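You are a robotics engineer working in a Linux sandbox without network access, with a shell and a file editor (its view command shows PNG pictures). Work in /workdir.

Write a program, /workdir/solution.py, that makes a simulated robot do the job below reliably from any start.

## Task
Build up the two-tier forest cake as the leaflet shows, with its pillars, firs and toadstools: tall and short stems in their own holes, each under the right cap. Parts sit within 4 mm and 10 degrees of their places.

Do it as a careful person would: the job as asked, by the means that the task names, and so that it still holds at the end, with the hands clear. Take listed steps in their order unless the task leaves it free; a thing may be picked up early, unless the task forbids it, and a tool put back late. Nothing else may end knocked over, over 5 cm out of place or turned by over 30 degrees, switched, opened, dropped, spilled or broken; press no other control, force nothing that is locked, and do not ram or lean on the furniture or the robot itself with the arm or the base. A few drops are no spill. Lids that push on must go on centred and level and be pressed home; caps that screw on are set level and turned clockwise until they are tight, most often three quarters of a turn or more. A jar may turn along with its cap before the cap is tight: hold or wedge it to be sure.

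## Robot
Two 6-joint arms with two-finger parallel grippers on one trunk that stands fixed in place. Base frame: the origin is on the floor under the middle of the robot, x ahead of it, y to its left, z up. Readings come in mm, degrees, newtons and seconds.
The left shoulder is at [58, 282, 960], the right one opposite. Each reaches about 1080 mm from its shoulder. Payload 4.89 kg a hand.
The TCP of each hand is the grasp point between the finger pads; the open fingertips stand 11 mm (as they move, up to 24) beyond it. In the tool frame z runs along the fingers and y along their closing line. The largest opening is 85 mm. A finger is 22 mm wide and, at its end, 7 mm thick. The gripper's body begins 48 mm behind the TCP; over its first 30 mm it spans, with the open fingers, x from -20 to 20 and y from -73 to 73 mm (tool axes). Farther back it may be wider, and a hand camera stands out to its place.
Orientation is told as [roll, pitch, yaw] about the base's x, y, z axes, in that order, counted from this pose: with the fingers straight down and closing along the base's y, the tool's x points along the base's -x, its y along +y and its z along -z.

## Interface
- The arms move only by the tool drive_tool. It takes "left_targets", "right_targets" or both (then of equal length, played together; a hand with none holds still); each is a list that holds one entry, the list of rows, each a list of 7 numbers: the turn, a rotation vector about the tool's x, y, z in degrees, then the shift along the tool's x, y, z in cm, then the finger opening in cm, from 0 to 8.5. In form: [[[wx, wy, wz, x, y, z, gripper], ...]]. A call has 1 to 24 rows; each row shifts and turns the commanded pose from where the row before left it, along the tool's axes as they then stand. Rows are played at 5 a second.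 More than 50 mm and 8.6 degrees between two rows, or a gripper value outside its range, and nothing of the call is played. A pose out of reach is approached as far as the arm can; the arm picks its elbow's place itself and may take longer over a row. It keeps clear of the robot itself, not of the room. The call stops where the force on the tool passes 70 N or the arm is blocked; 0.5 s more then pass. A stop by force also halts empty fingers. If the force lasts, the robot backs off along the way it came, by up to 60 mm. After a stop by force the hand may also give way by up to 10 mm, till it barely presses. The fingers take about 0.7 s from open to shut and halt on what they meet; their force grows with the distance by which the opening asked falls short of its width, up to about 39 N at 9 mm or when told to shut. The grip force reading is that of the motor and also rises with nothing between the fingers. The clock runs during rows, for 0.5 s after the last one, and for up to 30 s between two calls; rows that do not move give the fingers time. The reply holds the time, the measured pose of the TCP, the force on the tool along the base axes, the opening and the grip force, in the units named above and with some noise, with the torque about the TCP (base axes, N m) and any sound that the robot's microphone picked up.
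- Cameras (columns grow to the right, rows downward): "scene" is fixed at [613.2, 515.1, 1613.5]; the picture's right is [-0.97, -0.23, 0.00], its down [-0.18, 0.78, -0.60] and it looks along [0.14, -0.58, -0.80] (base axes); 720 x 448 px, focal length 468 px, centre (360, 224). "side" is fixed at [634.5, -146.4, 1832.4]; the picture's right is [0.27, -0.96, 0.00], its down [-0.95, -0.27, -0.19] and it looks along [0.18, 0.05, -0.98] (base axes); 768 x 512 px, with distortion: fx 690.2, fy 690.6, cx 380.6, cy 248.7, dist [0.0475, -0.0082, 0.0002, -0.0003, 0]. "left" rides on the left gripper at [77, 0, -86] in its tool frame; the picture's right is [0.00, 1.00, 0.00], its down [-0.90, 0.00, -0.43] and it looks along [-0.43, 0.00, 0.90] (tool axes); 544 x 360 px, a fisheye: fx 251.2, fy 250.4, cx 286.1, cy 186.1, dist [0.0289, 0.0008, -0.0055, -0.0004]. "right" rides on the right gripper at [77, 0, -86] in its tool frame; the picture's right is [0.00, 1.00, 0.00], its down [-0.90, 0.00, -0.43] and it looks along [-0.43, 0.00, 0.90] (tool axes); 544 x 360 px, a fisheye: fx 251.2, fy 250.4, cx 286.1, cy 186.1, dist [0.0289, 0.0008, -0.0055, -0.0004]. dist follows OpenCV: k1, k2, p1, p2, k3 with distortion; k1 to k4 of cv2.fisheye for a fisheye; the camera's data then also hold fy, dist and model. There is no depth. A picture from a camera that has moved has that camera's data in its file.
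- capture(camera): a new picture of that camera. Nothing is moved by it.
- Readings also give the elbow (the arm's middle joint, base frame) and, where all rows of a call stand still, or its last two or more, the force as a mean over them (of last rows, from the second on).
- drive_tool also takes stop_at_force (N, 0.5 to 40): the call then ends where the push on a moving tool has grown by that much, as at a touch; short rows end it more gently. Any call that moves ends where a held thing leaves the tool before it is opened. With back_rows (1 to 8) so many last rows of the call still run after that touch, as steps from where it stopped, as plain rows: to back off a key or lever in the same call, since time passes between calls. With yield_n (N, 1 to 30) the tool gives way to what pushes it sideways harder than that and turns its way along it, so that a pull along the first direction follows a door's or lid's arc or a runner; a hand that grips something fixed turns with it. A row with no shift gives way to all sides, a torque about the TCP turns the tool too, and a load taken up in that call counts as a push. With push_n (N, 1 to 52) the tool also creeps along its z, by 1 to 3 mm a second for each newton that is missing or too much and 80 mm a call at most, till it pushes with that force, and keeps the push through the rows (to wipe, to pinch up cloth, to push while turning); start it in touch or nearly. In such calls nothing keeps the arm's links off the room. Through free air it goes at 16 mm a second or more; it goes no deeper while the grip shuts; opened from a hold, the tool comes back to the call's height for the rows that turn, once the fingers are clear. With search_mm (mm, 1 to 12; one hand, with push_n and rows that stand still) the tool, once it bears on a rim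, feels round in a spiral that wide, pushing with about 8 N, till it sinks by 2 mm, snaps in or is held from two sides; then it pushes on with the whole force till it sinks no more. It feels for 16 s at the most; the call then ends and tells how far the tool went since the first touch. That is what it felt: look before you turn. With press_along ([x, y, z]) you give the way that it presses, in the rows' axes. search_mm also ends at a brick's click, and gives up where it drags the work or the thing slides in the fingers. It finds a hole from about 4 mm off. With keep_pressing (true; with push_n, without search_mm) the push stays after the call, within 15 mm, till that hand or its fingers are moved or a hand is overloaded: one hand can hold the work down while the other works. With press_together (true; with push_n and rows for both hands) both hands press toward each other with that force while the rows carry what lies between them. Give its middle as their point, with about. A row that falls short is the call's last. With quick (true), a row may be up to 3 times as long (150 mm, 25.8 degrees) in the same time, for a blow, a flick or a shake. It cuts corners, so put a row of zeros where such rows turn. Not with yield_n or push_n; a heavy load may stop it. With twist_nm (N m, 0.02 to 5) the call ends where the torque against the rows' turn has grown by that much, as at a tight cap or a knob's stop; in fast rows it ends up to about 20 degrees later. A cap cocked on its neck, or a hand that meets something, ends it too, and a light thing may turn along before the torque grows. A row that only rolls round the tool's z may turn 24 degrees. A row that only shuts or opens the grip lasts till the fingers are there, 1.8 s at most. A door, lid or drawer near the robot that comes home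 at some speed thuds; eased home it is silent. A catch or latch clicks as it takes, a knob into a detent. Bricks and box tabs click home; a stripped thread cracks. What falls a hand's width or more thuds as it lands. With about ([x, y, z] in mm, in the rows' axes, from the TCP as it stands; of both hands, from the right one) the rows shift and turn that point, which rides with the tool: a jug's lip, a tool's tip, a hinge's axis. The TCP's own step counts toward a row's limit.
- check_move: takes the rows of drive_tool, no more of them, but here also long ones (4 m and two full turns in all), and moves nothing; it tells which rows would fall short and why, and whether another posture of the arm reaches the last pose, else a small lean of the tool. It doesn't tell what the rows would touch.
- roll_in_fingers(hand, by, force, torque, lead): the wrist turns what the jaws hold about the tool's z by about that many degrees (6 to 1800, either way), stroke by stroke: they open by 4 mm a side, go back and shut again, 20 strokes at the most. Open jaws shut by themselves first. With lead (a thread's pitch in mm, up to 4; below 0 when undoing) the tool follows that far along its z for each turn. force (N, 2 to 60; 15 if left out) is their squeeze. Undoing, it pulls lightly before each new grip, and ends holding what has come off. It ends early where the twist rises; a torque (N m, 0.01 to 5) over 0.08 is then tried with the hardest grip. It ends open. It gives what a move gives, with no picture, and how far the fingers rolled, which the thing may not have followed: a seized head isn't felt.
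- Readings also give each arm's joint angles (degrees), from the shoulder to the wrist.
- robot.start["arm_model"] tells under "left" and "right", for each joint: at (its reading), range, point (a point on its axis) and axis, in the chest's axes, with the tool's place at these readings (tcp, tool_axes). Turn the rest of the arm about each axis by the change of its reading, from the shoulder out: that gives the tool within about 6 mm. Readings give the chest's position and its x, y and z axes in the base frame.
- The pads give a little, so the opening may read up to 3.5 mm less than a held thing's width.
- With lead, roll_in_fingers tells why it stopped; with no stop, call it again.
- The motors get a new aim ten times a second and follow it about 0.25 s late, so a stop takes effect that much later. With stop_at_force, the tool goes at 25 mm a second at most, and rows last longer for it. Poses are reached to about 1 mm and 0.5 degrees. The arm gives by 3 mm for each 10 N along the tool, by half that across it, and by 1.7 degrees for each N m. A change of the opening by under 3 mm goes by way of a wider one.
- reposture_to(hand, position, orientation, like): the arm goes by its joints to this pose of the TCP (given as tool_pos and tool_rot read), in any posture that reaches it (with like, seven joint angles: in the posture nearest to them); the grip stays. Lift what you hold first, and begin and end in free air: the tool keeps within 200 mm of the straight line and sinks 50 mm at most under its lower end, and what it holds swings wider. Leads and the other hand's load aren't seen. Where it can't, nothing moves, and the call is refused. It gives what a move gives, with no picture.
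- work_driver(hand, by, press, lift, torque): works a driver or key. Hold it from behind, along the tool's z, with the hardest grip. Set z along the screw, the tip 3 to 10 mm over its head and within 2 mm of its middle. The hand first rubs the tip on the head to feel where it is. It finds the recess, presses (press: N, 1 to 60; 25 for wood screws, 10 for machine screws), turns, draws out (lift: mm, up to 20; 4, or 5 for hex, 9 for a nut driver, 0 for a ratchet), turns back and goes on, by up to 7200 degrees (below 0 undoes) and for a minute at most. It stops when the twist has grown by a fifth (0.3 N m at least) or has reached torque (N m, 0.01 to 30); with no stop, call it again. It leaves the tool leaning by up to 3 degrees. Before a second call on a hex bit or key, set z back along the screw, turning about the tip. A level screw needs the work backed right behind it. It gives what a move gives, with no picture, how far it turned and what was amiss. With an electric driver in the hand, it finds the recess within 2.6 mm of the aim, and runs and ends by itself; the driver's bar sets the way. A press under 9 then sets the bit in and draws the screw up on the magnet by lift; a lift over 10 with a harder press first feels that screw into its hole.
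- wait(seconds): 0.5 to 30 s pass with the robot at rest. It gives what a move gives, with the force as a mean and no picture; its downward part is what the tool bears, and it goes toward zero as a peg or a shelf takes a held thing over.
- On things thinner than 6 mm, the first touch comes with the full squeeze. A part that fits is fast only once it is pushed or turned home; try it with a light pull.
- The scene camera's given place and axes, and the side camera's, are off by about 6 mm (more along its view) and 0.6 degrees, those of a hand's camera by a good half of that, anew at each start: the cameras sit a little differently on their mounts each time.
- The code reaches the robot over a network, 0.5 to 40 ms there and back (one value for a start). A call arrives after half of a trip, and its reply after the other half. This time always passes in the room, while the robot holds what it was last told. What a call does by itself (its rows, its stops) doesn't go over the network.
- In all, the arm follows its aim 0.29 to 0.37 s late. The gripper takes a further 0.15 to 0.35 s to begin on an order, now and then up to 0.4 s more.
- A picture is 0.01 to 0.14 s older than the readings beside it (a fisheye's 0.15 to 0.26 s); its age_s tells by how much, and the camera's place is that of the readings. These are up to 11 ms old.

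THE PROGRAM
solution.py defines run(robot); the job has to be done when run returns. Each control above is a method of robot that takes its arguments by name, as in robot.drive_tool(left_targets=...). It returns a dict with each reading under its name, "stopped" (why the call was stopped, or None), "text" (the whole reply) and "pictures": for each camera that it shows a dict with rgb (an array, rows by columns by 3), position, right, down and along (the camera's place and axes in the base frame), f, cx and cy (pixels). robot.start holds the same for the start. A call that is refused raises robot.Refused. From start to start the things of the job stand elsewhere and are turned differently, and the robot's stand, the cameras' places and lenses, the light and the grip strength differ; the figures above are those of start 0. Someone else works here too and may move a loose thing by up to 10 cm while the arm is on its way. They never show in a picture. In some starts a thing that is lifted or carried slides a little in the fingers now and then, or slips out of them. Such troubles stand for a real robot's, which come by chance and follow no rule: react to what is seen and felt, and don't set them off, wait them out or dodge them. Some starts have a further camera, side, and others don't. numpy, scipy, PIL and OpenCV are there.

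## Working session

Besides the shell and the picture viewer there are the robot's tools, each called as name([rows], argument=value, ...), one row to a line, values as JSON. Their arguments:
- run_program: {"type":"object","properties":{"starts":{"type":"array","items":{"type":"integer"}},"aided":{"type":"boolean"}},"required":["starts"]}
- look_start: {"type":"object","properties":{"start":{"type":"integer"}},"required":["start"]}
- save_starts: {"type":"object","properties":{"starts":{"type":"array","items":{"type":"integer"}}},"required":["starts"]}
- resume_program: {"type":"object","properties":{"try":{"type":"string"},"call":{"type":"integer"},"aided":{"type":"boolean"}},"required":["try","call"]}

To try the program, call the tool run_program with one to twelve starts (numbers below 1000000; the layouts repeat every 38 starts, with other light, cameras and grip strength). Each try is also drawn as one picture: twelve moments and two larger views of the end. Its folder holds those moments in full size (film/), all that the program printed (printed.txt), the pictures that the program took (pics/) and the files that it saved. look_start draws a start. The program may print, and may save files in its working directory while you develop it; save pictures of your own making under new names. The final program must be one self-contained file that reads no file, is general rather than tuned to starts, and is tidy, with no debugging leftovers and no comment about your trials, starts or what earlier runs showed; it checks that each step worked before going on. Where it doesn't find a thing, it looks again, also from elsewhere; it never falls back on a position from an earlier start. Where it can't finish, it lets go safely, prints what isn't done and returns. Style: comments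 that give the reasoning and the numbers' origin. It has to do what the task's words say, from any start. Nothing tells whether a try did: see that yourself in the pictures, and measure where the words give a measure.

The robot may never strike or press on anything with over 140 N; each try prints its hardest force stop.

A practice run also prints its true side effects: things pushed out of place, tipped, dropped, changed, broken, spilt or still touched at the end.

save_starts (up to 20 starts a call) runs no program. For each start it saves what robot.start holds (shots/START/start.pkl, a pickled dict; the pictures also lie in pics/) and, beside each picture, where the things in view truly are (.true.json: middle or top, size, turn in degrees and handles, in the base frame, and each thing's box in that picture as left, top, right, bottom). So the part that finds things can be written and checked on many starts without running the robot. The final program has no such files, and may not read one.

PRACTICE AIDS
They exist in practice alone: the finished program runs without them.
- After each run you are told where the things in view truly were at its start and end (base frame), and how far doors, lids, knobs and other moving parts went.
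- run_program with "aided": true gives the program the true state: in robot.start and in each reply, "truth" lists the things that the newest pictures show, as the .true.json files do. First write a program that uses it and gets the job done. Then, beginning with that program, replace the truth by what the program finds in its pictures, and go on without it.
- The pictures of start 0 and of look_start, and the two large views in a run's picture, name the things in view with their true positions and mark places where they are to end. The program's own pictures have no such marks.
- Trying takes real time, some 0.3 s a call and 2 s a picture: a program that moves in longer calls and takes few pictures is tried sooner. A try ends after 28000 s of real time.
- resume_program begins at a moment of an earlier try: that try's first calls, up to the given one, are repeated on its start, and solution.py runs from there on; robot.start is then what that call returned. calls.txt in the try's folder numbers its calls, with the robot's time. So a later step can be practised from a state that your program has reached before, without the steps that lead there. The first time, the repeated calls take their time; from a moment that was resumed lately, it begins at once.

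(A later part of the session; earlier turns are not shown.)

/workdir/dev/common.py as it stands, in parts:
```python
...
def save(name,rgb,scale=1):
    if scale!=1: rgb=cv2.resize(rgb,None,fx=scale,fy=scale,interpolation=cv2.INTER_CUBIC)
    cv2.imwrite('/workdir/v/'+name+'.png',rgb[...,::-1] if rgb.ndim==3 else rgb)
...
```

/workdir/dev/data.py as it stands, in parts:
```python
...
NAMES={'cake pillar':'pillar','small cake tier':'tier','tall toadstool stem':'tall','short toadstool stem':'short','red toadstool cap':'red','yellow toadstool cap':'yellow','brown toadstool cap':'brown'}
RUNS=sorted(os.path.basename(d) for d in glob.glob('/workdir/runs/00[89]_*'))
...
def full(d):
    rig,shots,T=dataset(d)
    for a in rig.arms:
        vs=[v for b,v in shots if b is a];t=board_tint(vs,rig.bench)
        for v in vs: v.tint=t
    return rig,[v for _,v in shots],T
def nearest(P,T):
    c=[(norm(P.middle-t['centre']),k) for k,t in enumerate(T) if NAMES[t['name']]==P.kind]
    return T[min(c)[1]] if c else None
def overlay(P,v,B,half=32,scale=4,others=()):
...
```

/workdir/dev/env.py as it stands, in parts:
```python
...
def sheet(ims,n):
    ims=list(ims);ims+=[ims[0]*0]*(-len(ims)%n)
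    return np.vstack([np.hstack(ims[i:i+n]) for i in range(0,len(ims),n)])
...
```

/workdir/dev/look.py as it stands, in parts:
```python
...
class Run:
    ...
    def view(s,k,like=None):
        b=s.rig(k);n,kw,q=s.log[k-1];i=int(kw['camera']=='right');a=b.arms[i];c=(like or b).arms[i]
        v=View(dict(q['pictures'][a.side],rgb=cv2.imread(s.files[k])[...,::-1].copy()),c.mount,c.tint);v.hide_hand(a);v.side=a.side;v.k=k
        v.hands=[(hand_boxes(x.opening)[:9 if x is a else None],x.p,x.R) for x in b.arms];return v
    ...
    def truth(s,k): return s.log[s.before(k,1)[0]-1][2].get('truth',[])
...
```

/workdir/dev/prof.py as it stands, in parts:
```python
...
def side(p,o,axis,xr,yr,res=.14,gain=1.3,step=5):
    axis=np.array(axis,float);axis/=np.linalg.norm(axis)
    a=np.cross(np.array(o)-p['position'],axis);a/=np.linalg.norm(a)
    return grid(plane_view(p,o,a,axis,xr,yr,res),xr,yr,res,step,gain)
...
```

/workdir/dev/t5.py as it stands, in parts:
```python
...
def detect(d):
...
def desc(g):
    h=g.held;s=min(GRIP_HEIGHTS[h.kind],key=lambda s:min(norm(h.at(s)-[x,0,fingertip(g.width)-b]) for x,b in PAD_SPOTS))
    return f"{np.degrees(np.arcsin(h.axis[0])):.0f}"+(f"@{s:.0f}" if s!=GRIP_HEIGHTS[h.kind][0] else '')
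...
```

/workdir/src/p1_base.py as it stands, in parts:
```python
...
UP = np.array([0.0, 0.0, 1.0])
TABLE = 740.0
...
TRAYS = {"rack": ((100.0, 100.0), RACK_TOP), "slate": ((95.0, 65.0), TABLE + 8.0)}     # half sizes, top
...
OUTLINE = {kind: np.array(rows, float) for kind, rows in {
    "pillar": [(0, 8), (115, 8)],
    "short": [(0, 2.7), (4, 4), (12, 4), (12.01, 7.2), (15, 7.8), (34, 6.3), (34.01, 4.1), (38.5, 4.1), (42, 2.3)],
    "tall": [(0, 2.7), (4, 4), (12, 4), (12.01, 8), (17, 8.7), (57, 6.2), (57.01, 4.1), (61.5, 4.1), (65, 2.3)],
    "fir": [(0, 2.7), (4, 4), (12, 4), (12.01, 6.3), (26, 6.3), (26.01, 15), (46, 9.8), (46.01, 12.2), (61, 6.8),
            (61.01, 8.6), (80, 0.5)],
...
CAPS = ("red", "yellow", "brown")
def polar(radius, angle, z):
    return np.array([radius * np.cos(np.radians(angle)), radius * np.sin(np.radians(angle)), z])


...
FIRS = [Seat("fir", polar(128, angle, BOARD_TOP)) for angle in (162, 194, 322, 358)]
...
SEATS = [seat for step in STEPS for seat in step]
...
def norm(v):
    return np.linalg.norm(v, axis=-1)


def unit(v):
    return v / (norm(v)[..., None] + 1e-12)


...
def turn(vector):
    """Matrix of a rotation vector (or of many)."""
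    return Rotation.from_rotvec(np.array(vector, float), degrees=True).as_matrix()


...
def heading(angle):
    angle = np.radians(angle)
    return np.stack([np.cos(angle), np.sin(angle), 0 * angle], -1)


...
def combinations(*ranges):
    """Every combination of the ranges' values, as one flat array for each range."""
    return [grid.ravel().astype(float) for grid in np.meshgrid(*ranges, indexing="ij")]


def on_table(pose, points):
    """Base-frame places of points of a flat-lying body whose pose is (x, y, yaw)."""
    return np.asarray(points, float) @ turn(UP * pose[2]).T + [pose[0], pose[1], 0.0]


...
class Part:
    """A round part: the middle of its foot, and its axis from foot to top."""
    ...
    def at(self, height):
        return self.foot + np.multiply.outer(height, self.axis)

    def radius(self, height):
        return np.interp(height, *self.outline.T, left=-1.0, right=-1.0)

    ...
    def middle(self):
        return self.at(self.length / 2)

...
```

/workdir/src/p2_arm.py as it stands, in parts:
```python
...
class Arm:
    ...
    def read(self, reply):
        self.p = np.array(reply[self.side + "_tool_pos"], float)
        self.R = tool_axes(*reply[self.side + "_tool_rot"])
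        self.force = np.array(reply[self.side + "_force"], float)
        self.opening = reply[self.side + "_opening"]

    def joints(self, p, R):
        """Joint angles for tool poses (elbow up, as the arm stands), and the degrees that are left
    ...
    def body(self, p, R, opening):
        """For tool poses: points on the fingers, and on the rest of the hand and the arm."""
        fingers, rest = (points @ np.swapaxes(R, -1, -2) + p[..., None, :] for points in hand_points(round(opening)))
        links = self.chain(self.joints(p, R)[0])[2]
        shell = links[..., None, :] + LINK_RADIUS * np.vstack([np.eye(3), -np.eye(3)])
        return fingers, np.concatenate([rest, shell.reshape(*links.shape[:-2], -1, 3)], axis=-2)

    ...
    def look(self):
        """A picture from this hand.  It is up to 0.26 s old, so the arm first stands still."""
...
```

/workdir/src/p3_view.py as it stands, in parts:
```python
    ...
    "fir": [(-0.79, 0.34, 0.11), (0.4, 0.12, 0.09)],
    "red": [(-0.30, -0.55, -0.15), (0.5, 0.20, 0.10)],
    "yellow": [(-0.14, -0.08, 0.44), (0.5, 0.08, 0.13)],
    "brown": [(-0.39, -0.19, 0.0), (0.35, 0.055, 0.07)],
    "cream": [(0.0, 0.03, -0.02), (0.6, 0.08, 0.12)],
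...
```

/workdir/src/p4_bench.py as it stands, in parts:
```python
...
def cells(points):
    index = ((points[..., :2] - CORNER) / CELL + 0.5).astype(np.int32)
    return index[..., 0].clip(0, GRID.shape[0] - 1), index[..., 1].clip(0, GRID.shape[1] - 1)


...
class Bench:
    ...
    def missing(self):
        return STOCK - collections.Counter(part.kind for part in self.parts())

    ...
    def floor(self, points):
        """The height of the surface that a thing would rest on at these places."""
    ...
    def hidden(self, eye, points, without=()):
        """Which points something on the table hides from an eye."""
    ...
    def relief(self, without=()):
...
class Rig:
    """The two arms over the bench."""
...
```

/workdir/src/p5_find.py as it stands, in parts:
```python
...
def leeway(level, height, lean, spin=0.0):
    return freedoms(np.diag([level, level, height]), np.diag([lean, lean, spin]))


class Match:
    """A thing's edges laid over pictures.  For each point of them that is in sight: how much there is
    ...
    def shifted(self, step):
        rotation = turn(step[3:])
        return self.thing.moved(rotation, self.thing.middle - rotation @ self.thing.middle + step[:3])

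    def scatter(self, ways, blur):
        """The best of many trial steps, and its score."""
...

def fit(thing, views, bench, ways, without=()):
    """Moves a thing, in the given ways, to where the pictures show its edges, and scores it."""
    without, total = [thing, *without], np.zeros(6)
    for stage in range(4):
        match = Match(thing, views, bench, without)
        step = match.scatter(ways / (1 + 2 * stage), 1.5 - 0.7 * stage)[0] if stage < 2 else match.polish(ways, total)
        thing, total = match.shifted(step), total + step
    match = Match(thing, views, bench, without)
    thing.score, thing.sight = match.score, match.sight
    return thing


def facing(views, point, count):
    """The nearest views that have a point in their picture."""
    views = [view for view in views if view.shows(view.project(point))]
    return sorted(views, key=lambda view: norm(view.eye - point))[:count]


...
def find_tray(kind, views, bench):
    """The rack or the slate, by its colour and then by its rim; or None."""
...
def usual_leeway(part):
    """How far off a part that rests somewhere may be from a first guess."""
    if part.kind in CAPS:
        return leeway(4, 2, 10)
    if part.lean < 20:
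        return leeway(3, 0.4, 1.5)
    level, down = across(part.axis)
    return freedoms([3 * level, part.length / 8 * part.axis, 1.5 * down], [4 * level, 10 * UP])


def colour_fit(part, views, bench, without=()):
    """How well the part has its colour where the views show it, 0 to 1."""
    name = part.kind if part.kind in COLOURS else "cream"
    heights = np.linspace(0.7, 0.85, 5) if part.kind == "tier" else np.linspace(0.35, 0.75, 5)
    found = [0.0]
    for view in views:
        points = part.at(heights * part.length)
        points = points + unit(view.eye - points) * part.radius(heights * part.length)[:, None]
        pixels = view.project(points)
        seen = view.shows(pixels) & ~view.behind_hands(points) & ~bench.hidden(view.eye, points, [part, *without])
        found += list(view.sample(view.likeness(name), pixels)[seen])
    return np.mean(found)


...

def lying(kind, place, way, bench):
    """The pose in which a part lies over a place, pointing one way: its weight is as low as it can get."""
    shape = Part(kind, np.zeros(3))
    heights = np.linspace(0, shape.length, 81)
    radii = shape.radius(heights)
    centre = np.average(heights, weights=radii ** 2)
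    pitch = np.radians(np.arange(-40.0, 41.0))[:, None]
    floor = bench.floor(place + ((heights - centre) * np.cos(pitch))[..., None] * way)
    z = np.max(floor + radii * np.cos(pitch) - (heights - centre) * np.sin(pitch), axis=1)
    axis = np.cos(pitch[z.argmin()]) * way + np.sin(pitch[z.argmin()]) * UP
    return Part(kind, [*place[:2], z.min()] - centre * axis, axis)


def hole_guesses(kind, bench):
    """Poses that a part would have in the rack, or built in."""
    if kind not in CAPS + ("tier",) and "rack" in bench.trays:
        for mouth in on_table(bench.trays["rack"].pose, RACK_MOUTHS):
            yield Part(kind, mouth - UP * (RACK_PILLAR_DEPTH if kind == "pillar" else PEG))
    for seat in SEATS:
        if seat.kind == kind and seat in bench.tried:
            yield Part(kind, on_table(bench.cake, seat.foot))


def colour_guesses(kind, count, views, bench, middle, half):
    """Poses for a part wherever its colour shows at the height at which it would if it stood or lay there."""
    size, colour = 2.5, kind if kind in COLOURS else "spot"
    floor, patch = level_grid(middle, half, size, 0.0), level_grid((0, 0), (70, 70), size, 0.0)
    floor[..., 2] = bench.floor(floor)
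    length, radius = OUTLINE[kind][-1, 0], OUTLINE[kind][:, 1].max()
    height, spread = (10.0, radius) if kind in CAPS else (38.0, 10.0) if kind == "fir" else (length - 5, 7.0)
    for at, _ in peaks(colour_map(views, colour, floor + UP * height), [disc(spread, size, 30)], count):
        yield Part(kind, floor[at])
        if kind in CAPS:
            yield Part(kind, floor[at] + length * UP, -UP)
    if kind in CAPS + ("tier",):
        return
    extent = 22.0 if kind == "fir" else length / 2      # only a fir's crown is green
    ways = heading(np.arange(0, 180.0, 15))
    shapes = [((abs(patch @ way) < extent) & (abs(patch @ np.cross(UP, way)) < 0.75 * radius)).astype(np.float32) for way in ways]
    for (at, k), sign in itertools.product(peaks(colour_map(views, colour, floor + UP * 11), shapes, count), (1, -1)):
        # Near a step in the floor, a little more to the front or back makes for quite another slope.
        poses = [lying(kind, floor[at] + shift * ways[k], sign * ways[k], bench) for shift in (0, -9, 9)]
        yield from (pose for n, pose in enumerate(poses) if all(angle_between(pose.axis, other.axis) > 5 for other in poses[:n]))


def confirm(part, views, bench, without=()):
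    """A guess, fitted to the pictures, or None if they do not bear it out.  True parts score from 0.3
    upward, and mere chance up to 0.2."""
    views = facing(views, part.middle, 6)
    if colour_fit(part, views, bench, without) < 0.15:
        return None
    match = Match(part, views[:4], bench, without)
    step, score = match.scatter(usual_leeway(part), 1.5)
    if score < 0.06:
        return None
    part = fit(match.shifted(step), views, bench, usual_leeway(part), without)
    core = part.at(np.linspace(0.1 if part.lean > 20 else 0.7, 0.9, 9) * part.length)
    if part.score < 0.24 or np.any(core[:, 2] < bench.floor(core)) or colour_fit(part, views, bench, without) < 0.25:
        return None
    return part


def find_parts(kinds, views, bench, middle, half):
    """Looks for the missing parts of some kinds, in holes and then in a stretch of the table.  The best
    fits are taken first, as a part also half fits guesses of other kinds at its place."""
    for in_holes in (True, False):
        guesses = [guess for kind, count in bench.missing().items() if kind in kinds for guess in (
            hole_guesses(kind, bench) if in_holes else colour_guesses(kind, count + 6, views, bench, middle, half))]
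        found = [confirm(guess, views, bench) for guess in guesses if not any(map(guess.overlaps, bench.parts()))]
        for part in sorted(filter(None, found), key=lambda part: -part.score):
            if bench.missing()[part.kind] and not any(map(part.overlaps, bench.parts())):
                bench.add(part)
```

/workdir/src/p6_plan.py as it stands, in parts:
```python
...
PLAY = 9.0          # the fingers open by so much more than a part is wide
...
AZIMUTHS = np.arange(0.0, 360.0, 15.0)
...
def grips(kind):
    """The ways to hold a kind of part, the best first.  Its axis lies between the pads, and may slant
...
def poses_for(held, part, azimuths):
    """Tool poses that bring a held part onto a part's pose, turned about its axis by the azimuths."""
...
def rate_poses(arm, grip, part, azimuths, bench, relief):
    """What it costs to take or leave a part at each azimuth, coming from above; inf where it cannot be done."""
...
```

View /workdir/start0/pics/000_side.png

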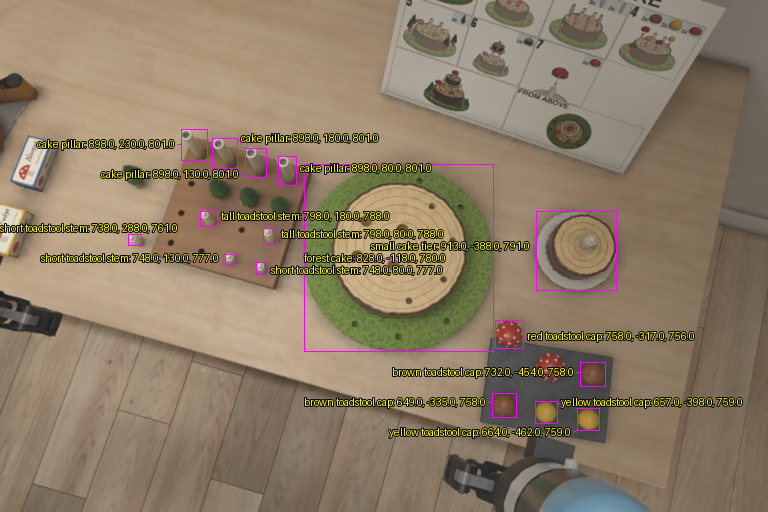

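```bash
cd /workdir; cat > dev/t6.py <<'E'
exec(open('/workdir/dev/t5.py').read().split('for d in sys')[0])
def bench_for(s,shift=(0,0)):
    rig=Rig(Rb(s));B=rig.bench;c=[t for t in truth(s) if t['name']=='forest cake'][0]
    B.cake=np.array([c['centre'][0]+shift[0],c['centre'][1]+shift[1],c['yaw']]);B.surveyed=True
    for seat in SEATS[:14]: B.built[seat]=Part(seat.kind,on_table(B.cake,seat.foot))
    return rig
if __name__=='__main__':
  for s in range(38):
    rig=bench_for(s);B=rig.bench;rel=B.relief();out=[]
    for seat in FIRS:
        goal=Part('fir',on_table(B.cake,seat.foot));best=(np.inf,'')
        for g in grips('fir'):
            if g.cost>best[0]: break
            for a in rig.arms:
                c=g.cost+rate_poses(a,g,goal,AZIMUTHS,B,rel).min()
                if c<best[0]: best=(c,a.side[0]+desc(g))
        out.append(f'{best[0]:.0f}:{best[1]}'+(f'(x{goal.foot[0]:.0f})' if best[0]>20 else ''))
    print(s,B.cake.round(),*out)
E
time python3 dev/t6.py
```

```text
0 [ 828. -118.    2.] 6:r-10 9:r-30@46 18:r10@61 21:r-10@61(x956)
1 [813.  15. -90.] 7:l-10 8:l-30@46 7:r-20@46 7:r20@46
2 [807. -75. -94.] 7:l-10 8:l-30@46 7:r-20@46 7:r20@46
3 [ 866. -148.  -93.] 13:l30@46 9:l30@46 7:r-20@46 7:r20@46
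4 [832. -66. -92.] 8:l-10 8:l-30@46 7:r-20@46 7:r20@46
5 [813. -85. -90.] 7:l-10 8:l-30@46 7:r-20@46 7:r20@46
6 [ 796. -198.  -87.] 7:r-10 8:l-30@46 7:r-20@46 7:r-20@46
7 [831. -45. -94.] 7:l-10 8:l-30@46 7:r-20@46 7:r20@46
8 [ 836. -135.  -82.] 7:l-10 8:l-30@46 7:r-20@46 7:r20@46
9 [ 779. -176.  -88.] 7:r-10 8:l-30@46 7:r-20@46 7:r-20@46
10 [813.  15. -90.] 7:l-10 8:l-30@46 7:r-20@46 7:r20@46
11 [867.  16. -87.] 7:l-10 8:l-30@46 7:r-20@46 7:r-20
12 [ 816. -200.  -89.] 8:r-10 8:l-30@46 7:r-20@46 7:r20@46
13 [ 811. -106.  -89.] 7:l-10 8:l-30@46 7:r-20@46 7:r20@46
14 [813. -85. -90.] 7:l-10 8:l-30@46 7:r-20@46 7:r20@46
15 [814.  20.   8.] 6:l-10 8:r-30@46 25:r50@61(x925) inf:(x941)
16 [807. -87. -85.] 7:l-10 8:l-30@46 7:r-20@46 7:r20@46
17 [837.   2. -87.] 7:l-10 8:l-30@46 7:r-20@46 7:r20@46
18 [785. -74. -86.] 7:l-10 8:l-30@46 7:r-20@46 7:r20@46
19 [ 826. -122.    4.] 6:r-10 9:r-30@46 20:r10@61 20:r-10@61
20 [795. -36. -89.] 7:l-10 8:l-30@46 7:r-20@46 7:r20@46
21 [810. -92. -91.] 7:l-10 8:l-30@46 7:r-20@46 7:r20@46
22 [ 813. -135.  -90.] 8:l20 8:l-30@46 7:r-20@46 7:r20@46
23 [824. -94.   4.] 6:r-10 9:r-30@46 20:r10@61(x930) 30:r-10@61(x952)
24 [ 805. -144.  -94.] 8:l20 8:l-30@46 7:r-20@46 7:r-20@46
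25 [815.  12. -89.] 7:l-10 8:l-30@46 7:r-20@46 7:r20@46
26 [ 813. -185.  -90.] 8:l20 8:l-30@46 7:r-20@46 7:r20@46
27 [854. -38. -92.] 8:l20 8:l30@46 7:r-20@46 7:r20@46
28 [895. -54. -88.] 10:l30 8:l-30@46 7:r-20@46 7:r20@46
29 [810. -96. -90.] 7:l-10 8:l-30@46 7:r-20@46 7:r20@46
30 [ 873. -128.  -93.] 13:l-30@46 9:l30@46 7:r-20@46 7:r-20@46
31 [813. -85. -90.] 7:l-10 8:l-30@46 7:r-20@46 7:r20@46
32 [824. -71. -92.] 7:l-10 8:l-30@46 7:r-20@46 7:r20@46
33 [813. -77. -88.] 7:l-10 8:l-30@46 7:r-20@46 7:r20@46
34 [826. -93. -98.] 9:l20 8:l30@46 7:r-20@46 7:r-20@46
35 [ 844. -109.  -90.] 8:l20 8:l30@46 7:r-20@46 7:r20@46
36 [852. -16. -91.] 8:l-10 8:l30@46 7:r-20@46 7:r20@46
37 [ 852.  -35. -171.] inf:(x978) inf:(x970) 7:l-20@46 7:r-20@46
real	0m23.483s
user	0m23.439s
sys	0m0.116s
```

```bash
cd /workdir; cat > dev/t4.py <<'E'
exec(open('/workdir/dev/t6.py').read().split("if __name__")[0])
for s,k in ((37,0),(37,1),(15,3),(15,2),(0,3)):
    rig=bench_for(s);B=rig.bench;rel=B.relief();goal=Part('fir',on_table(B.cake,FIRS[k].foot));print(s,k,goal.foot)
    AZ=np.arange(0,360,5.)
    for a in rig.arms:
      for tilt in (-40,-30,-20,20,30,40,50,60):
        gs=[g for g in grips('fir') if desc(g)==f'{tilt}@61'][:1]
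        for g in gs:
            p,R=poses_for(g.held,goal,AZ);sl=a.joints(p,R)[1];f,r=a.body(p,R,g.width+PLAY)
            mf=np.min(f[...,2]-rel.levels[0][cells(f)],axis=1);mr=np.min(r[...,2]-rel.levels[2][cells(r)],axis=1)
            lift=np.maximum(rel.lift(np.concatenate([f,r],1)),35);sl2=a.joints(p+lift[:,None]*UP,R)[1]
            i=np.argmax(np.minimum(np.minimum(sl-4,mf),mr-4.5))
            if min(sl[i]-4,mf[i],mr[i]-4.5)>-8: print('  ',a.side,desc(g),f'az {AZ[i]:.0f} slack {sl[i]:.0f}/{sl2[i]:.0f} lift {lift[i]:.0f} fing {mf[i]:.0f} rest {mr[i]:.0f}',R[i][:,2],(r[i][np.argmin(r[i][:,2]-rel.levels[2][cells(r[i])])]-p[i])@R[i])
print(a.limits,a.upper,a.fore,a.hand,a.wrist,a.offset)
E
python3 dev/t4.py
```

```text
37 0 [978.42 -55.02 743.8 ]
37 1 [969.82  15.01 743.8 ]
15 3 [941.3   33.38 743.8 ]
15 2 [924.85 -44.   743.8 ]
   right 40@61 az 270 slack 23/21 lift 48 fing 35 rest 18 [ 0.    0.64 -0.77] [ 14.   -45.   -18.26]
   right 50@61 az 270 slack 26/26 lift 50 fing 33 rest 58 [ 0.    0.77 -0.64] [-14.   -45.   -18.26]
   right 60@61 az 280 slack 3/1 lift 43 fing 40 rest 42 [-0.15  0.85 -0.5 ] [ -55.   18. -130.]
0 3 [ 956.  -118.   743.8]
[[-170.  170.]
 [ -95.  112.]
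 [   2.  164.]
 [ -66.  273.]
 [-170.  170.]
 [-175.  175.]] 425.0072708283624 392.01108699007506 242.01026 100.02838999999994 134.00653
```

```bash
cd /workdir; cat > dev/t4.py <<'E'
exec(open('/workdir/dev/t6.py').read().split("if __name__")[0])
print(collections.Counter(desc(g) for g in grips('fir') if g.held.axis[0]>=0))
for s,k in ((37,0),(37,1),(15,3),(0,3)):
    rig=bench_for(s);B=rig.bench;rel=B.relief();goal=Part('fir',on_table(B.cake,FIRS[k].foot));print(s,k,goal.foot)
    AZ=np.arange(0,360,5.)
    for a in rig.arms:
      for tilt in (-30,-20,-10,10,20,30):
        gs=[g for g in grips('fir') if desc(g)==f'{tilt}@61'][:1]
        for g in gs:
            p,R=poses_for(g.held,goal,AZ);sl=a.joints(p,R)[1];f,r=a.body(p,R,g.width+PLAY)
            mf=np.min(f[...,2]-rel.levels[0][cells(f)],axis=1);mr=np.min(r[...,2]-rel.levels[2][cells(r)],axis=1)
            lift=np.maximum(rel.lift(np.concatenate([f,r],1)),35);sl2=a.joints(p+lift[:,None]*UP,R)[1]
            i=np.argmax(np.minimum(np.minimum(10*(sl-4),mf),mr-4.5))
            if sl[i]>4:print('  ',a.side,desc(g),f'az {AZ[i]:.0f} slack {sl[i]:.0f}/{sl2[i]:.0f} lift {lift[i]:.0f} fing {mf[i]:.0f} rest {mr[i]:.0f}',R[i][:,2],(r[i][np.argmin(r[i][:,2]-rel.levels[2][cells(r[i])])]-p[i])@R[i])
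E
python3 dev/t4.py
```

```text
Counter({'0': 9, '10': 9, '20': 9, '0@46': 9, '30': 9, '10@46': 9, '20@46': 9, '40': 9, '30@46': 9, '50': 9, '60': 9, '70': 9, '80': 9, '0@61': 8, '10@61': 8, '20@61': 8, '40@46': 8, '30@61': 8, '50@46': 8, '60@46': 8, '70@46': 7, '80@46': 6, '40@61': 5, '50@61': 5, '60@61': 4, '70@61': 3, '80@61': 3})
37 0 [978.42 -55.02 743.8 ]
   left -30@61 az 335 slack 5/2 lift 55 fing -2 rest -19 [ 0.45 -0.21 -0.87] [ 20.    37.   -63.45]
   right -30@61 az 50 slack 25/24 lift 45 fing -19 rest 8 [ 0.32  0.38 -0.87] [ 14.    13.   -18.26]
   right -20@61 az 45 slack 8/4 lift 49 fing -17 rest -11 [ 0.24  0.24 -0.94] [-10.    74.   -51.26]
   right 20@61 az 225 slack 8/4 lift 49 fing -17 rest -11 [ 0.24  0.24 -0.94] [ 10.   -74.   -51.26]
   right 30@61 az 230 slack 25/24 lift 45 fing -19 rest 8 [ 0.32  0.38 -0.87] [-14.   -45.   -18.26]
37 1 [969.82  15.01 743.8 ]
   left -30@61 az 0 slack 22/18 lift 95 fing -8 rest -55 [ 0.5   0.   -0.87] [ 14.   -13.   -18.26]
   left 30@61 az 175 slack 6/6 lift 95 fing -48 rest -55 [ 0.5  -0.04 -0.87] [-14.    13.   -18.26]
   right -30@61 az 0 slack 14/9 lift 95 fing -8 rest -55 [ 0.5   0.   -0.87] [ 14.   -13.   -18.26]
   right 30@61 az 175 slack 11/4 lift 95 fing -48 rest -55 [ 0.5  -0.04 -0.87] [-14.    13.   -18.26]
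15 3 [941.3   33.38 743.8 ]
   right -30@61 az 35 slack 29/27 lift 70 fing -8 rest -37 [ 0.41  0.29 -0.87] [ 19.    -9.   -41.76]
   right -20@61 az 25 slack 11/6 lift 62 fing 7 rest -19 [ 0.31  0.14 -0.94] [ 20.   -12.33 -51.26]
   right 20@61 az 210 slack 6/6 lift 61 fing 1 rest -19 [ 0.3   0.17 -0.94] [-20.    12.33 -51.26]
   right 30@61 az 215 slack 11/11 lift 70 fing -8 rest -37 [ 0.41  0.29 -0.87] [-19.     9.   -41.76]
0 3 [ 956.  -118.   743.8]
   right -30@61 az 30 slack 45/43 lift 70 fing -14 rest -37 [ 0.43  0.25 -0.87] [ 19.     9.   -41.76]
   right -20@61 az 25 slack 33/31 lift 60 fing 1 rest -19 [ 0.31  0.14 -0.94] [ 20.   -12.33 -51.26]
   right -10@61 az 5 slack 13/8 lift 55 fing 41 rest 10 [ 0.17  0.02 -0.98] [ 38. -17. -84.]
   right 10@61 az 200 slack 5/5 lift 52 fing 41 rest 8 [ 0.16  0.06 -0.98] [-55.   6. -84.]
   right 20@61 az 205 slack 10/10 lift 60 fing 1 rest -19 [ 0.31  0.14 -0.94] [-20.    12.33 -51.26]
   right 30@61 az 210 slack 15/15 lift 70 fing -14 rest -37 [ 0.43  0.25 -0.87] [-19.     9.   -41.76]
```

```bash
cd /workdir; cat > dev/t4.py <<'E'
exec(open('/workdir/dev/t6.py').read().split("if __name__")[0])
for s,ks in ((37,(0,1)),(15,(2,3))):
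    D=detect(f'009_start{s}').bench
    pts=np.stack([polar(150,a,0) for a in range(0,360,3)]);c=D.cake.copy();D.cake=None
    for az in (140,160,180,200,220):
      free=max(d for d in range(0,100,5) if all((D.floor(pts*1.03+[*c[:2],0]+e*heading(az))==TABLE).all() for e in range(0,d+1,5)) or d==0)
      line=[]
      for d in (25,35,45):
        rig=bench_for(s,d*heading(az));B=rig.bench;rel=B.relief();out=[]
        for k in ks:
            goal=Part('fir',on_table(B.cake,FIRS[k].foot));best=(np.inf,'')
            for g in grips('fir'):
                if g.cost>best[0]: break
                for a in rig.arms:
                    cc=g.cost+rate_poses(a,g,goal,AZIMUTHS,B,rel).min()
                    if cc<best[0]: best=(cc,a.side[0]+desc(g))
            out.append(f'{best[0]:.0f}:{best[1]}')
        line.append(f'{d}: '+' '.join(out))
      print(s,az,'free',free,' | '.join(line))
    print({k:t.pose for k,t in D.trays.items()},c)
E
python3 dev/t4.py
```

```text
37 140 free 50 25: inf: 33:l60@61 | 35: inf: 31:l-50@61 | 45: 31:r20@61 30:l50@61
37 160 free 95 25: 32:r20@61 33:l60@61 | 35: 22:r20@61 30:l50@61 | 45: 21:r20@61 32:l60@61
37 180 free 95 25: 23:r20@61 33:l60@61 | 35: 21:r20@61 30:l50@61 | 45: 21:r20@61 29:l50@61
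37 200 free 95 25: 22:r20@61 33:l60@61 | 35: 21:r20@61 31:l50@61 | 45: 20:r20@61 38:l50@61
37 220 free 55 25: 22:r20@61 35:l60@61 | 35: 21:r20@61 33:l60@61 | 45: 20:r20@61 32:l50@61
{'rack': array([846.46, 253.7 ,  90.32]), 'slate': array([ 722.49, -320.23,   89.84])} [ 851.61  -35.53 -171.11]
15 140 free 45 25: 25:r50@61 33:l10@61 | 35: 25:r50@61 19:l10@61 | 45: 20:r40@46 18:l10@61
15 160 free 90 25: 25:r50@61 31:l10@61 | 35: 19:r40@46 19:l10@61 | 45: 18:r40@46 18:l10@61
15 180 free 95 25: 22:r40@46 33:r-20@61 | 35: 18:r40@46 19:l10@61 | 45: 18:r40@46 18:l10@61
15 200 free 95 25: 21:r40@46 32:r-20@61 | 35: 18:r40@46 29:l10@61 | 45: 15:r40@46 20:l10@61
15 220 free 95 25: 25:r50@61 32:r-20@61 | 35: 19:r40@46 32:r-20@61 | 45: 16:r40@46 22:r-10@61
{'rack': array([835.62, 305.31,  90.72]), 'slate': array([ 697.32, -312.6 ,   81.41])} [813.24  19.27   7.92]
```

```bash
cd /workdir; cp -r src src_v1; python3 - <<'E'
import re
def sub(f,a,b):
    s=open(f).read();assert s.count(a)==1,(f,a,s.count(a));open(f,'w').write(s.replace(a,b))
f='src/p3_view.py'
sub(f,'"red": [(-0.30, -0.55, -0.15), (0.5, 0.20, 0.10)]','"red": [(-0.20, -0.47, -0.16), (0.5, 0.20, 0.10)]')
sub(f,'"yellow": [(-0.14, -0.08, 0.44), (0.5, 0.08, 0.13)]','"yellow": [(-0.10, -0.07, 0.41), (0.5, 0.08, 0.14)]')
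sub(f,'"brown": [(-0.39, -0.19, 0.0), (0.35, 0.055, 0.07)]','"brown": [(-0.33, -0.165, -0.03), (0.35, 0.06, 0.07)]')
f='src/p5_find.py'
s=open(f).read()
a=s.index('def lying(');b=s.index('def hole_guesses(')
s=s[:a]+'''def lying(kind, place, way, bench):
    """The pose in which a part lies with its middle over a place, pointing one way: its weight is as
    low as it can get."""
    shape = Part(kind, np.zeros(3))
    along = np.linspace(-0.5, 0.5, 81) * shape.length
    radii = shape.radius(along + shape.length / 2)
    pitch = np.radians(np.arange(-40.0, 41.0))[:, None]
    floor = bench.floor(place + (along * np.cos(pitch))[..., None] * way)
    z = np.max(floor + radii * np.cos(pitch) - along * np.sin(pitch), axis=1)
    k = np.argmin(z + np.average(along, weights=radii ** 2) * np.sin(pitch[:, 0]))
    axis = np.cos(pitch[k]) * way + np.sin(pitch[k]) * UP
    return Part(kind, [*place[:2], z[k]] - shape.length / 2 * axis, axis)


def at_rest(guess, part, bench):
    """The nearest pose in which a part, fitted from a guess, can stay by itself."""
    floor = bench.floor(part.middle[None])[0]
    if guess.lean < 20 and abs(guess.foot[2] - floor) > 5:      # in a hole or on a pin
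        return guess
    if part.lean < 20:
        return Part(part.kind, [*part.middle[:2], floor])
    if part.kind not in CAPS:
        return lying(part.kind, part.middle, unit(part.axis * [1, 1, 0]), bench)
    return Part(part.kind, [*part.middle[:2], floor + part.length], -UP) if part.lean > 160 else part


'''+s[b:]
a=s.index('def confirm(');b=s.index('def find_parts(')
s=s[:a]+'''def confirm(guess, views, bench, known=False):
    """A guess, fitted to the pictures, or None if they do not bear it out.  True parts score from 0.3
    upward, and mere chance up to 0.2.  Less colour is asked of a part that is known to have been there."""
    views = facing(views, guess.middle, 6)
    if not known and colour_fit(guess, views, bench) < 0.15:
        return None
    match = Match(guess, views[:4], bench)
    step, score = match.scatter(usual_leeway(guess), 1.5)
    if score < 0.06:
        return None
    part = fit(match.shifted(step), views, bench, usual_leeway(guess))
    # Edges leave a part's height and lean in doubt, so a pose of rest wins unless it fits clearly worse.
    resting = at_rest(guess, part, bench)
    resting = fit(resting, views, bench, 0.3 * usual_leeway(resting))
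    part = resting if resting.score > 0.85 * part.score else part
    core = part.at(np.linspace(0.1 if part.lean > 20 else 0.7, 0.9, 9) * part.length)
    if part.score < 0.24 or np.any(core[:, 2] < bench.floor(core)) or colour_fit(part, views, bench) < (0.08 if known else 0.25):
        return None
    return part


'''+s[b:]
s=s.replace('def colour_fit(part, views, bench, without=()):','def colour_fit(part, views, bench):').replace('bench.hidden(view.eye, points, [part, *without])','bench.hidden(view.eye, points, [part])')
s=s.replace('''def fit(thing, views, bench, ways, without=()):''','def fit(thing, views, bench, ways):').replace('without, total = [thing, *without], np.zeros(6)','without, total = [thing], np.zeros(6)')
s=s.replace("return leeway(4, 2, 10)","return leeway(4, 2, 8)")
open(f,'w').write(s)
E
cat > dev/t4.py <<'E'
exec(open('/workdir/dev/look.py').read())
# re-detect on the survey datasets, against the truth
for d in RUNS:
    t0=time.time();rig,views,T=full(d);B=rig.bench
    for k in TRAYS: B.trays[k]=find_tray(k,views,B)
    find_parts(('pillar','tall','short','fir'),views,B,B.trays['rack'].pose,(220,220))
    find_parts(CAPS+('tier',),views,B,B.trays['slate'].pose,(360,220))
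    pickle.dump((B.cake,{k:t.pose for k,t in B.trays.items()},[(p.kind,p.foot,p.axis) for p in B.loose]),open(f'/workdir/v/det_{d}.pk','wb'))
    out=[]
    for p in B.loose:
        t=nearest(p,T)
        e=p.middle-t['centre'] if t else None
        if p.lean>4 or (t and 1.6<norm(e[:2])<20) or p.score<.33: out.append(f"{p.kind} l{p.lean:.0f} s{p.score:.2f} e{e.round(1) if t else ''}")
    print(d,dict(B.missing()),round(time.time()-t0),*out,sep=' | ')
E
python3 dev/t4.py
```

```text
008_start2 | {} | 12 | pillar l0 s0.61 e[ 0.8 -1.9  0.5] | pillar l0 s0.56 e[ 1.  -1.5  0.5] | pillar l0 s0.55 e[ 0.7 -1.7  0.5] | pillar l0 s0.53 e[ 0.7 -1.7  0.5] | short l0 s0.36 e[ 1.4 -0.9  0. ] | short l0 s0.35 e[ 0.6 -1.7 -0. ] | yellow l0 s0.78 e[1.6 0.5 0.3] | tier l0 s0.61 e[2.3 0.2 0.2]
008_start22 | {} | 13 | fir l71 s0.34 e | yellow l0 s0.83 e[-1.   1.3  0. ] | yellow l0 s0.75 e[-1.8  1.4  0.1] | brown l0 s0.69 e[-0.6  1.5 -0.1]
008_start30 | {} | 12 | short l0 s0.35 e[ 1.7 -1.2 -0. ]
009_start15 | {} | 11 | tall l0 s0.51 e[-2.   0.2  0.5] | short l94 s0.41 e[-1.5  0.2  0.6] | brown l0 s0.79 e[-0.7 -1.5 -0.1] | brown l178 s0.68 e[ 0.8 -1.4 -6.9] | red l1 s0.48 e[-1.5 -0.7  0.1]
009_start19 | {} | 11 | fir l99 s0.43 e | short l94 s0.42 e[ 1.  -0.3  0.6] | tier l1 s0.59 e[1.6 1.5 0.2]
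009_start26 | {} | 11 | pillar l0 s0.60 e[-0.5 -1.6  0.5] | pillar l0 s0.53 e[-0.7 -1.5  0.5] | fir l99 s0.46 e | short l94 s0.41 e[-1.3 -0.1  0.7] | short l0 s0.33 e[-0.5 -0.9  0. ] | short l94 s0.27 e[-0.6  0.3  0.8]
009_start32 | {} | 10 | short l94 s0.36 e[ 0.  -0.   0.8] | brown l178 s0.67 e[ 2.3  0.4 -5.7]
009_start37 | {} | 10 | pillar l0 s0.62 e[-0.8 -1.9  0.5] | pillar l0 s0.62 e[-1.1 -1.5  0.5] | pillar l0 s0.62 e[-0.6 -1.7  0.5] | pillar l0 s0.50 e[-0.4 -1.6  0.5]
009_start6 | {} | 12 | short l94 s0.36 e[-0.5 -0.1  0.8]
```

```bash
cd /workdir; cat > dev/t4.py <<'E'
exec(open('/workdir/dev/look.py').read());exec(open('/workdir/dev/t5.py').read().split('for d in sys')[0].split('\n',1)[1])
ims=[]
for d,sel in (('009_start15',lambda p:p.kind=='brown' and p.lean>90),('009_start32',lambda p:p.kind=='brown' and p.lean>90),('008_start22',lambda p:p.kind=='fir' and p.lean>40)):
    rig,views,T=full(d);B=detect(d).bench;P=[p for p in B.loose if sel(p)][0];print(P.foot,P.axis,B.floor(P.middle[None]),nearest(P,T))
    ims+=[overlay(P,v,B,40 if P.kind=='fir' else 32,4)[:256,:256] if P.kind!='fir' else cv2.resize(overlay(P,v,B,48,4),(256,256)) for v in facing(views,P.middle,5)]
save('a',sheet(ims,5))
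E
python3 dev/t4.py
```

```text
[ 637.84 -233.06  759.26] [-0.   -0.03 -1.  ] [740.] {'name': 'brown toadstool cap', 'centre': [637.0, -232.0, 756.0], 'size': [35.0, 35.0, 20.0], 'yaw': -106.0, 'tilt': 22, 'foot_top_z': [739.0, 772.0], 'box': [30, 130, 41, 147]}
[ 690.02 -336.3   759.46] [ 0.03 -0.03 -1.  ] [740.] {'name': 'brown toadstool cap', 'centre': [688.0, -337.0, 755.0], 'size': [35.0, 35.0, 20.0], 'yaw': 97.0, 'tilt': 19, 'foot_top_z': [738.0, 772.0], 'box': [20, 153, 31, 168]}
[878.77  57.49 745.06] [-0.12 -0.94  0.33] [740.] None
```

View /workdir/v/a.png

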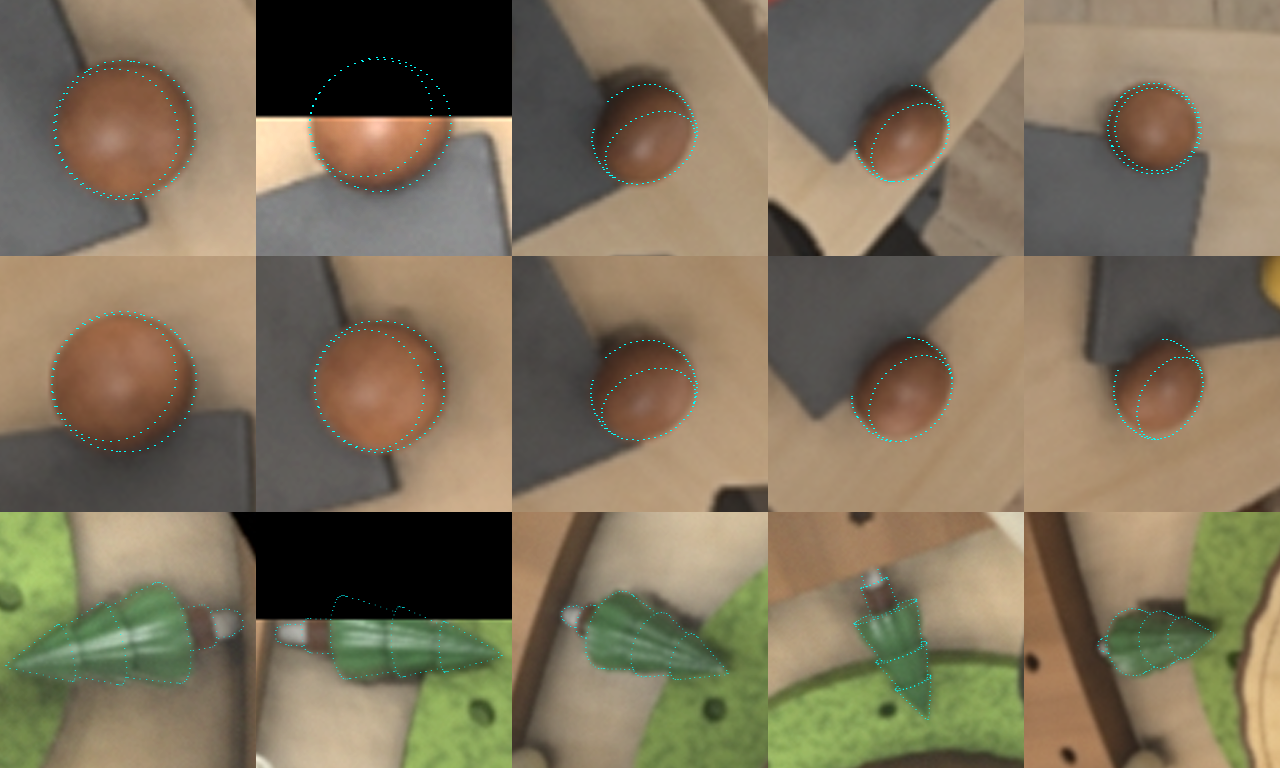

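```bash
cd /workdir; python3 - <<'E'
def sub(f,a,b):
    s=open(f).read();assert s.count(a)==1,(f,a,s.count(a));open(f,'w').write(s.replace(a,b))
f='src/p5_find.py'
sub(f,'''def at_rest(guess, part, bench):''','''def sitting(kind, place, bench):
    """The same for a cap that sits on its underside, which may be across an edge."""
    radius, height = OUTLINE[kind][0, 1], OUTLINE[kind][-1, 0]
    way, slant = combinations(np.arange(0, 360, 15), np.arange(0, 37, 3))
    rotations = turn(heading(way) * slant[:, None])
    spoke, share = combinations(np.arange(0, 360, 15), (0.2, 0.4, 0.6, 0.8, 0.97))
    points = (heading(spoke) * radius * share[:, None] - 0.4 * height * UP) @ np.swapaxes(rotations, 1, 2)     # from its weight
    z = np.max(bench.floor(points + place) - points[..., 2], axis=1)
    axis = rotations[z.argmin()] @ UP
    return Part(kind, [*place[:2], z.min()] - 0.4 * height * axis, axis)


def at_rest(guess, part, bench):''')
sub(f,'''    if guess.lean < 20 and abs(guess.foot[2] - floor) > 5:      # in a hole or on a pin
        return guess
    if part.lean < 20:
        return Part(part.kind, [*part.middle[:2], floor])
    if part.kind not in CAPS:
        return lying(part.kind, part.middle, unit(part.axis * [1, 1, 0]), bench)
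    return Part(part.kind, [*part.middle[:2], floor + part.length], -UP) if part.lean > 160 else part
''','''    if guess.lean < 20 and not -7 < guess.foot[2] - floor < 12:     # in a hole or on a pin
        return guess
    if part.kind in CAPS:
        return sitting(part.kind, part.middle, bench) if part.lean < 90 else Part(part.kind, [*part.middle[:2], floor + part.length], -UP)
    if part.lean < 20:
        return Part(part.kind, [*part.middle[:2], floor])
    return lying(part.kind, part.middle, unit(part.axis * [1, 1, 0]), bench)
''')
sub(f,'''        yield Part(kind, floor[at])
        if kind in CAPS:
''','''        yield sitting(kind, floor[at], bench) if kind in CAPS else Part(kind, floor[at])
        if kind in CAPS:
''')
E
cat > dev/t7.py <<'E'
exec(open('/workdir/dev/look.py').read())
# re-detect on the survey datasets, against the truth
for d in sys.argv[1:] or RUNS:
    t0=time.time();rig,views,T=full(d);B=rig.bench
    for k in TRAYS: B.trays[k]=find_tray(k,views,B)
    find_parts(('pillar','tall','short','fir'),views,B,B.trays['rack'].pose,(220,220))
    find_parts(CAPS+('tier',),views,B,B.trays['slate'].pose,(360,220))
    pickle.dump((B.cake,{k:t.pose for k,t in B.trays.items()},[(p.kind,p.foot,p.axis) for p in B.loose]),open(f'/workdir/v/det_{d}.pk','wb'))
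    out=[]
    for p in B.loose:
        t=nearest(p,T)
        e=p.middle-t['centre'] if t else None
        if (p.kind in CAPS and (p.lean>4 or t.get('tilt',0)>3)) or (t and 2.5<norm(e[:2])<20) or p.score<.3: out.append(f"{p.kind} l{p.lean:.0f}/{t and t.get('tilt')} s{p.score:.2f} e{e.round(1) if t else ''}")
    print(d,dict(B.missing()),round(time.time()-t0),*out,sep=' | ')
E
python3 dev/t7.py; python3 - <<'E'
exec(open('/workdir/dev/data.py').read())
for s in range(38):
    print(s,[(NAMES[t['name']][:2],t.get('tilt')) for t in truth(s) if t['name'] in NAMES and t.get('tilt',0)>3],end='; ')
E
```

```text
008_start2 | {} | 12
008_start22 | {} | 12
008_start30 | {} | 11
009_start15 | {} | 11 | brown l24/22 s0.72 e[-1.  -1.2 -0.6]
009_start19 | {} | 11
009_start26 | {} | 11 | short l94/93 s0.27 e[-0.6  0.3  0.8]
009_start32 | {} | 11 | brown l21/19 s0.73 e[0.6 0.6 0.1]
009_start37 | {} | 11
009_start6 | {} | 13
0 [('re', 16)]; 1 []; 2 []; 3 [('ta', 94)]; 4 [('sh', 93), ('br', 16)]; 5 []; 6 [('sh', 93)]; 7 []; 8 []; 9 []; 10 [('sh', 93), ('sh', 93)]; 11 []; 12 []; 13 []; 14 []; 15 [('sh', 93), ('br', 22)]; 16 []; 17 [('sh', 93)]; 18 []; 19 [('sh', 93)]; 20 []; 21 []; 22 []; 23 []; 24 []; 25 [('sh', 93)]; 26 [('sh', 93), ('sh', 93)]; 27 []; 28 [('ye', 22)]; 29 [('sh', 93)]; 30 []; 31 []; 32 [('sh', 93), ('br', 19)]; 33 [('br', 28)]; 34 [('sh', 93), ('ta', 94), ('ye', 30)]; 35 [('ta', 94), ('ye', 17)]; 36 []; 37 []; 
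```

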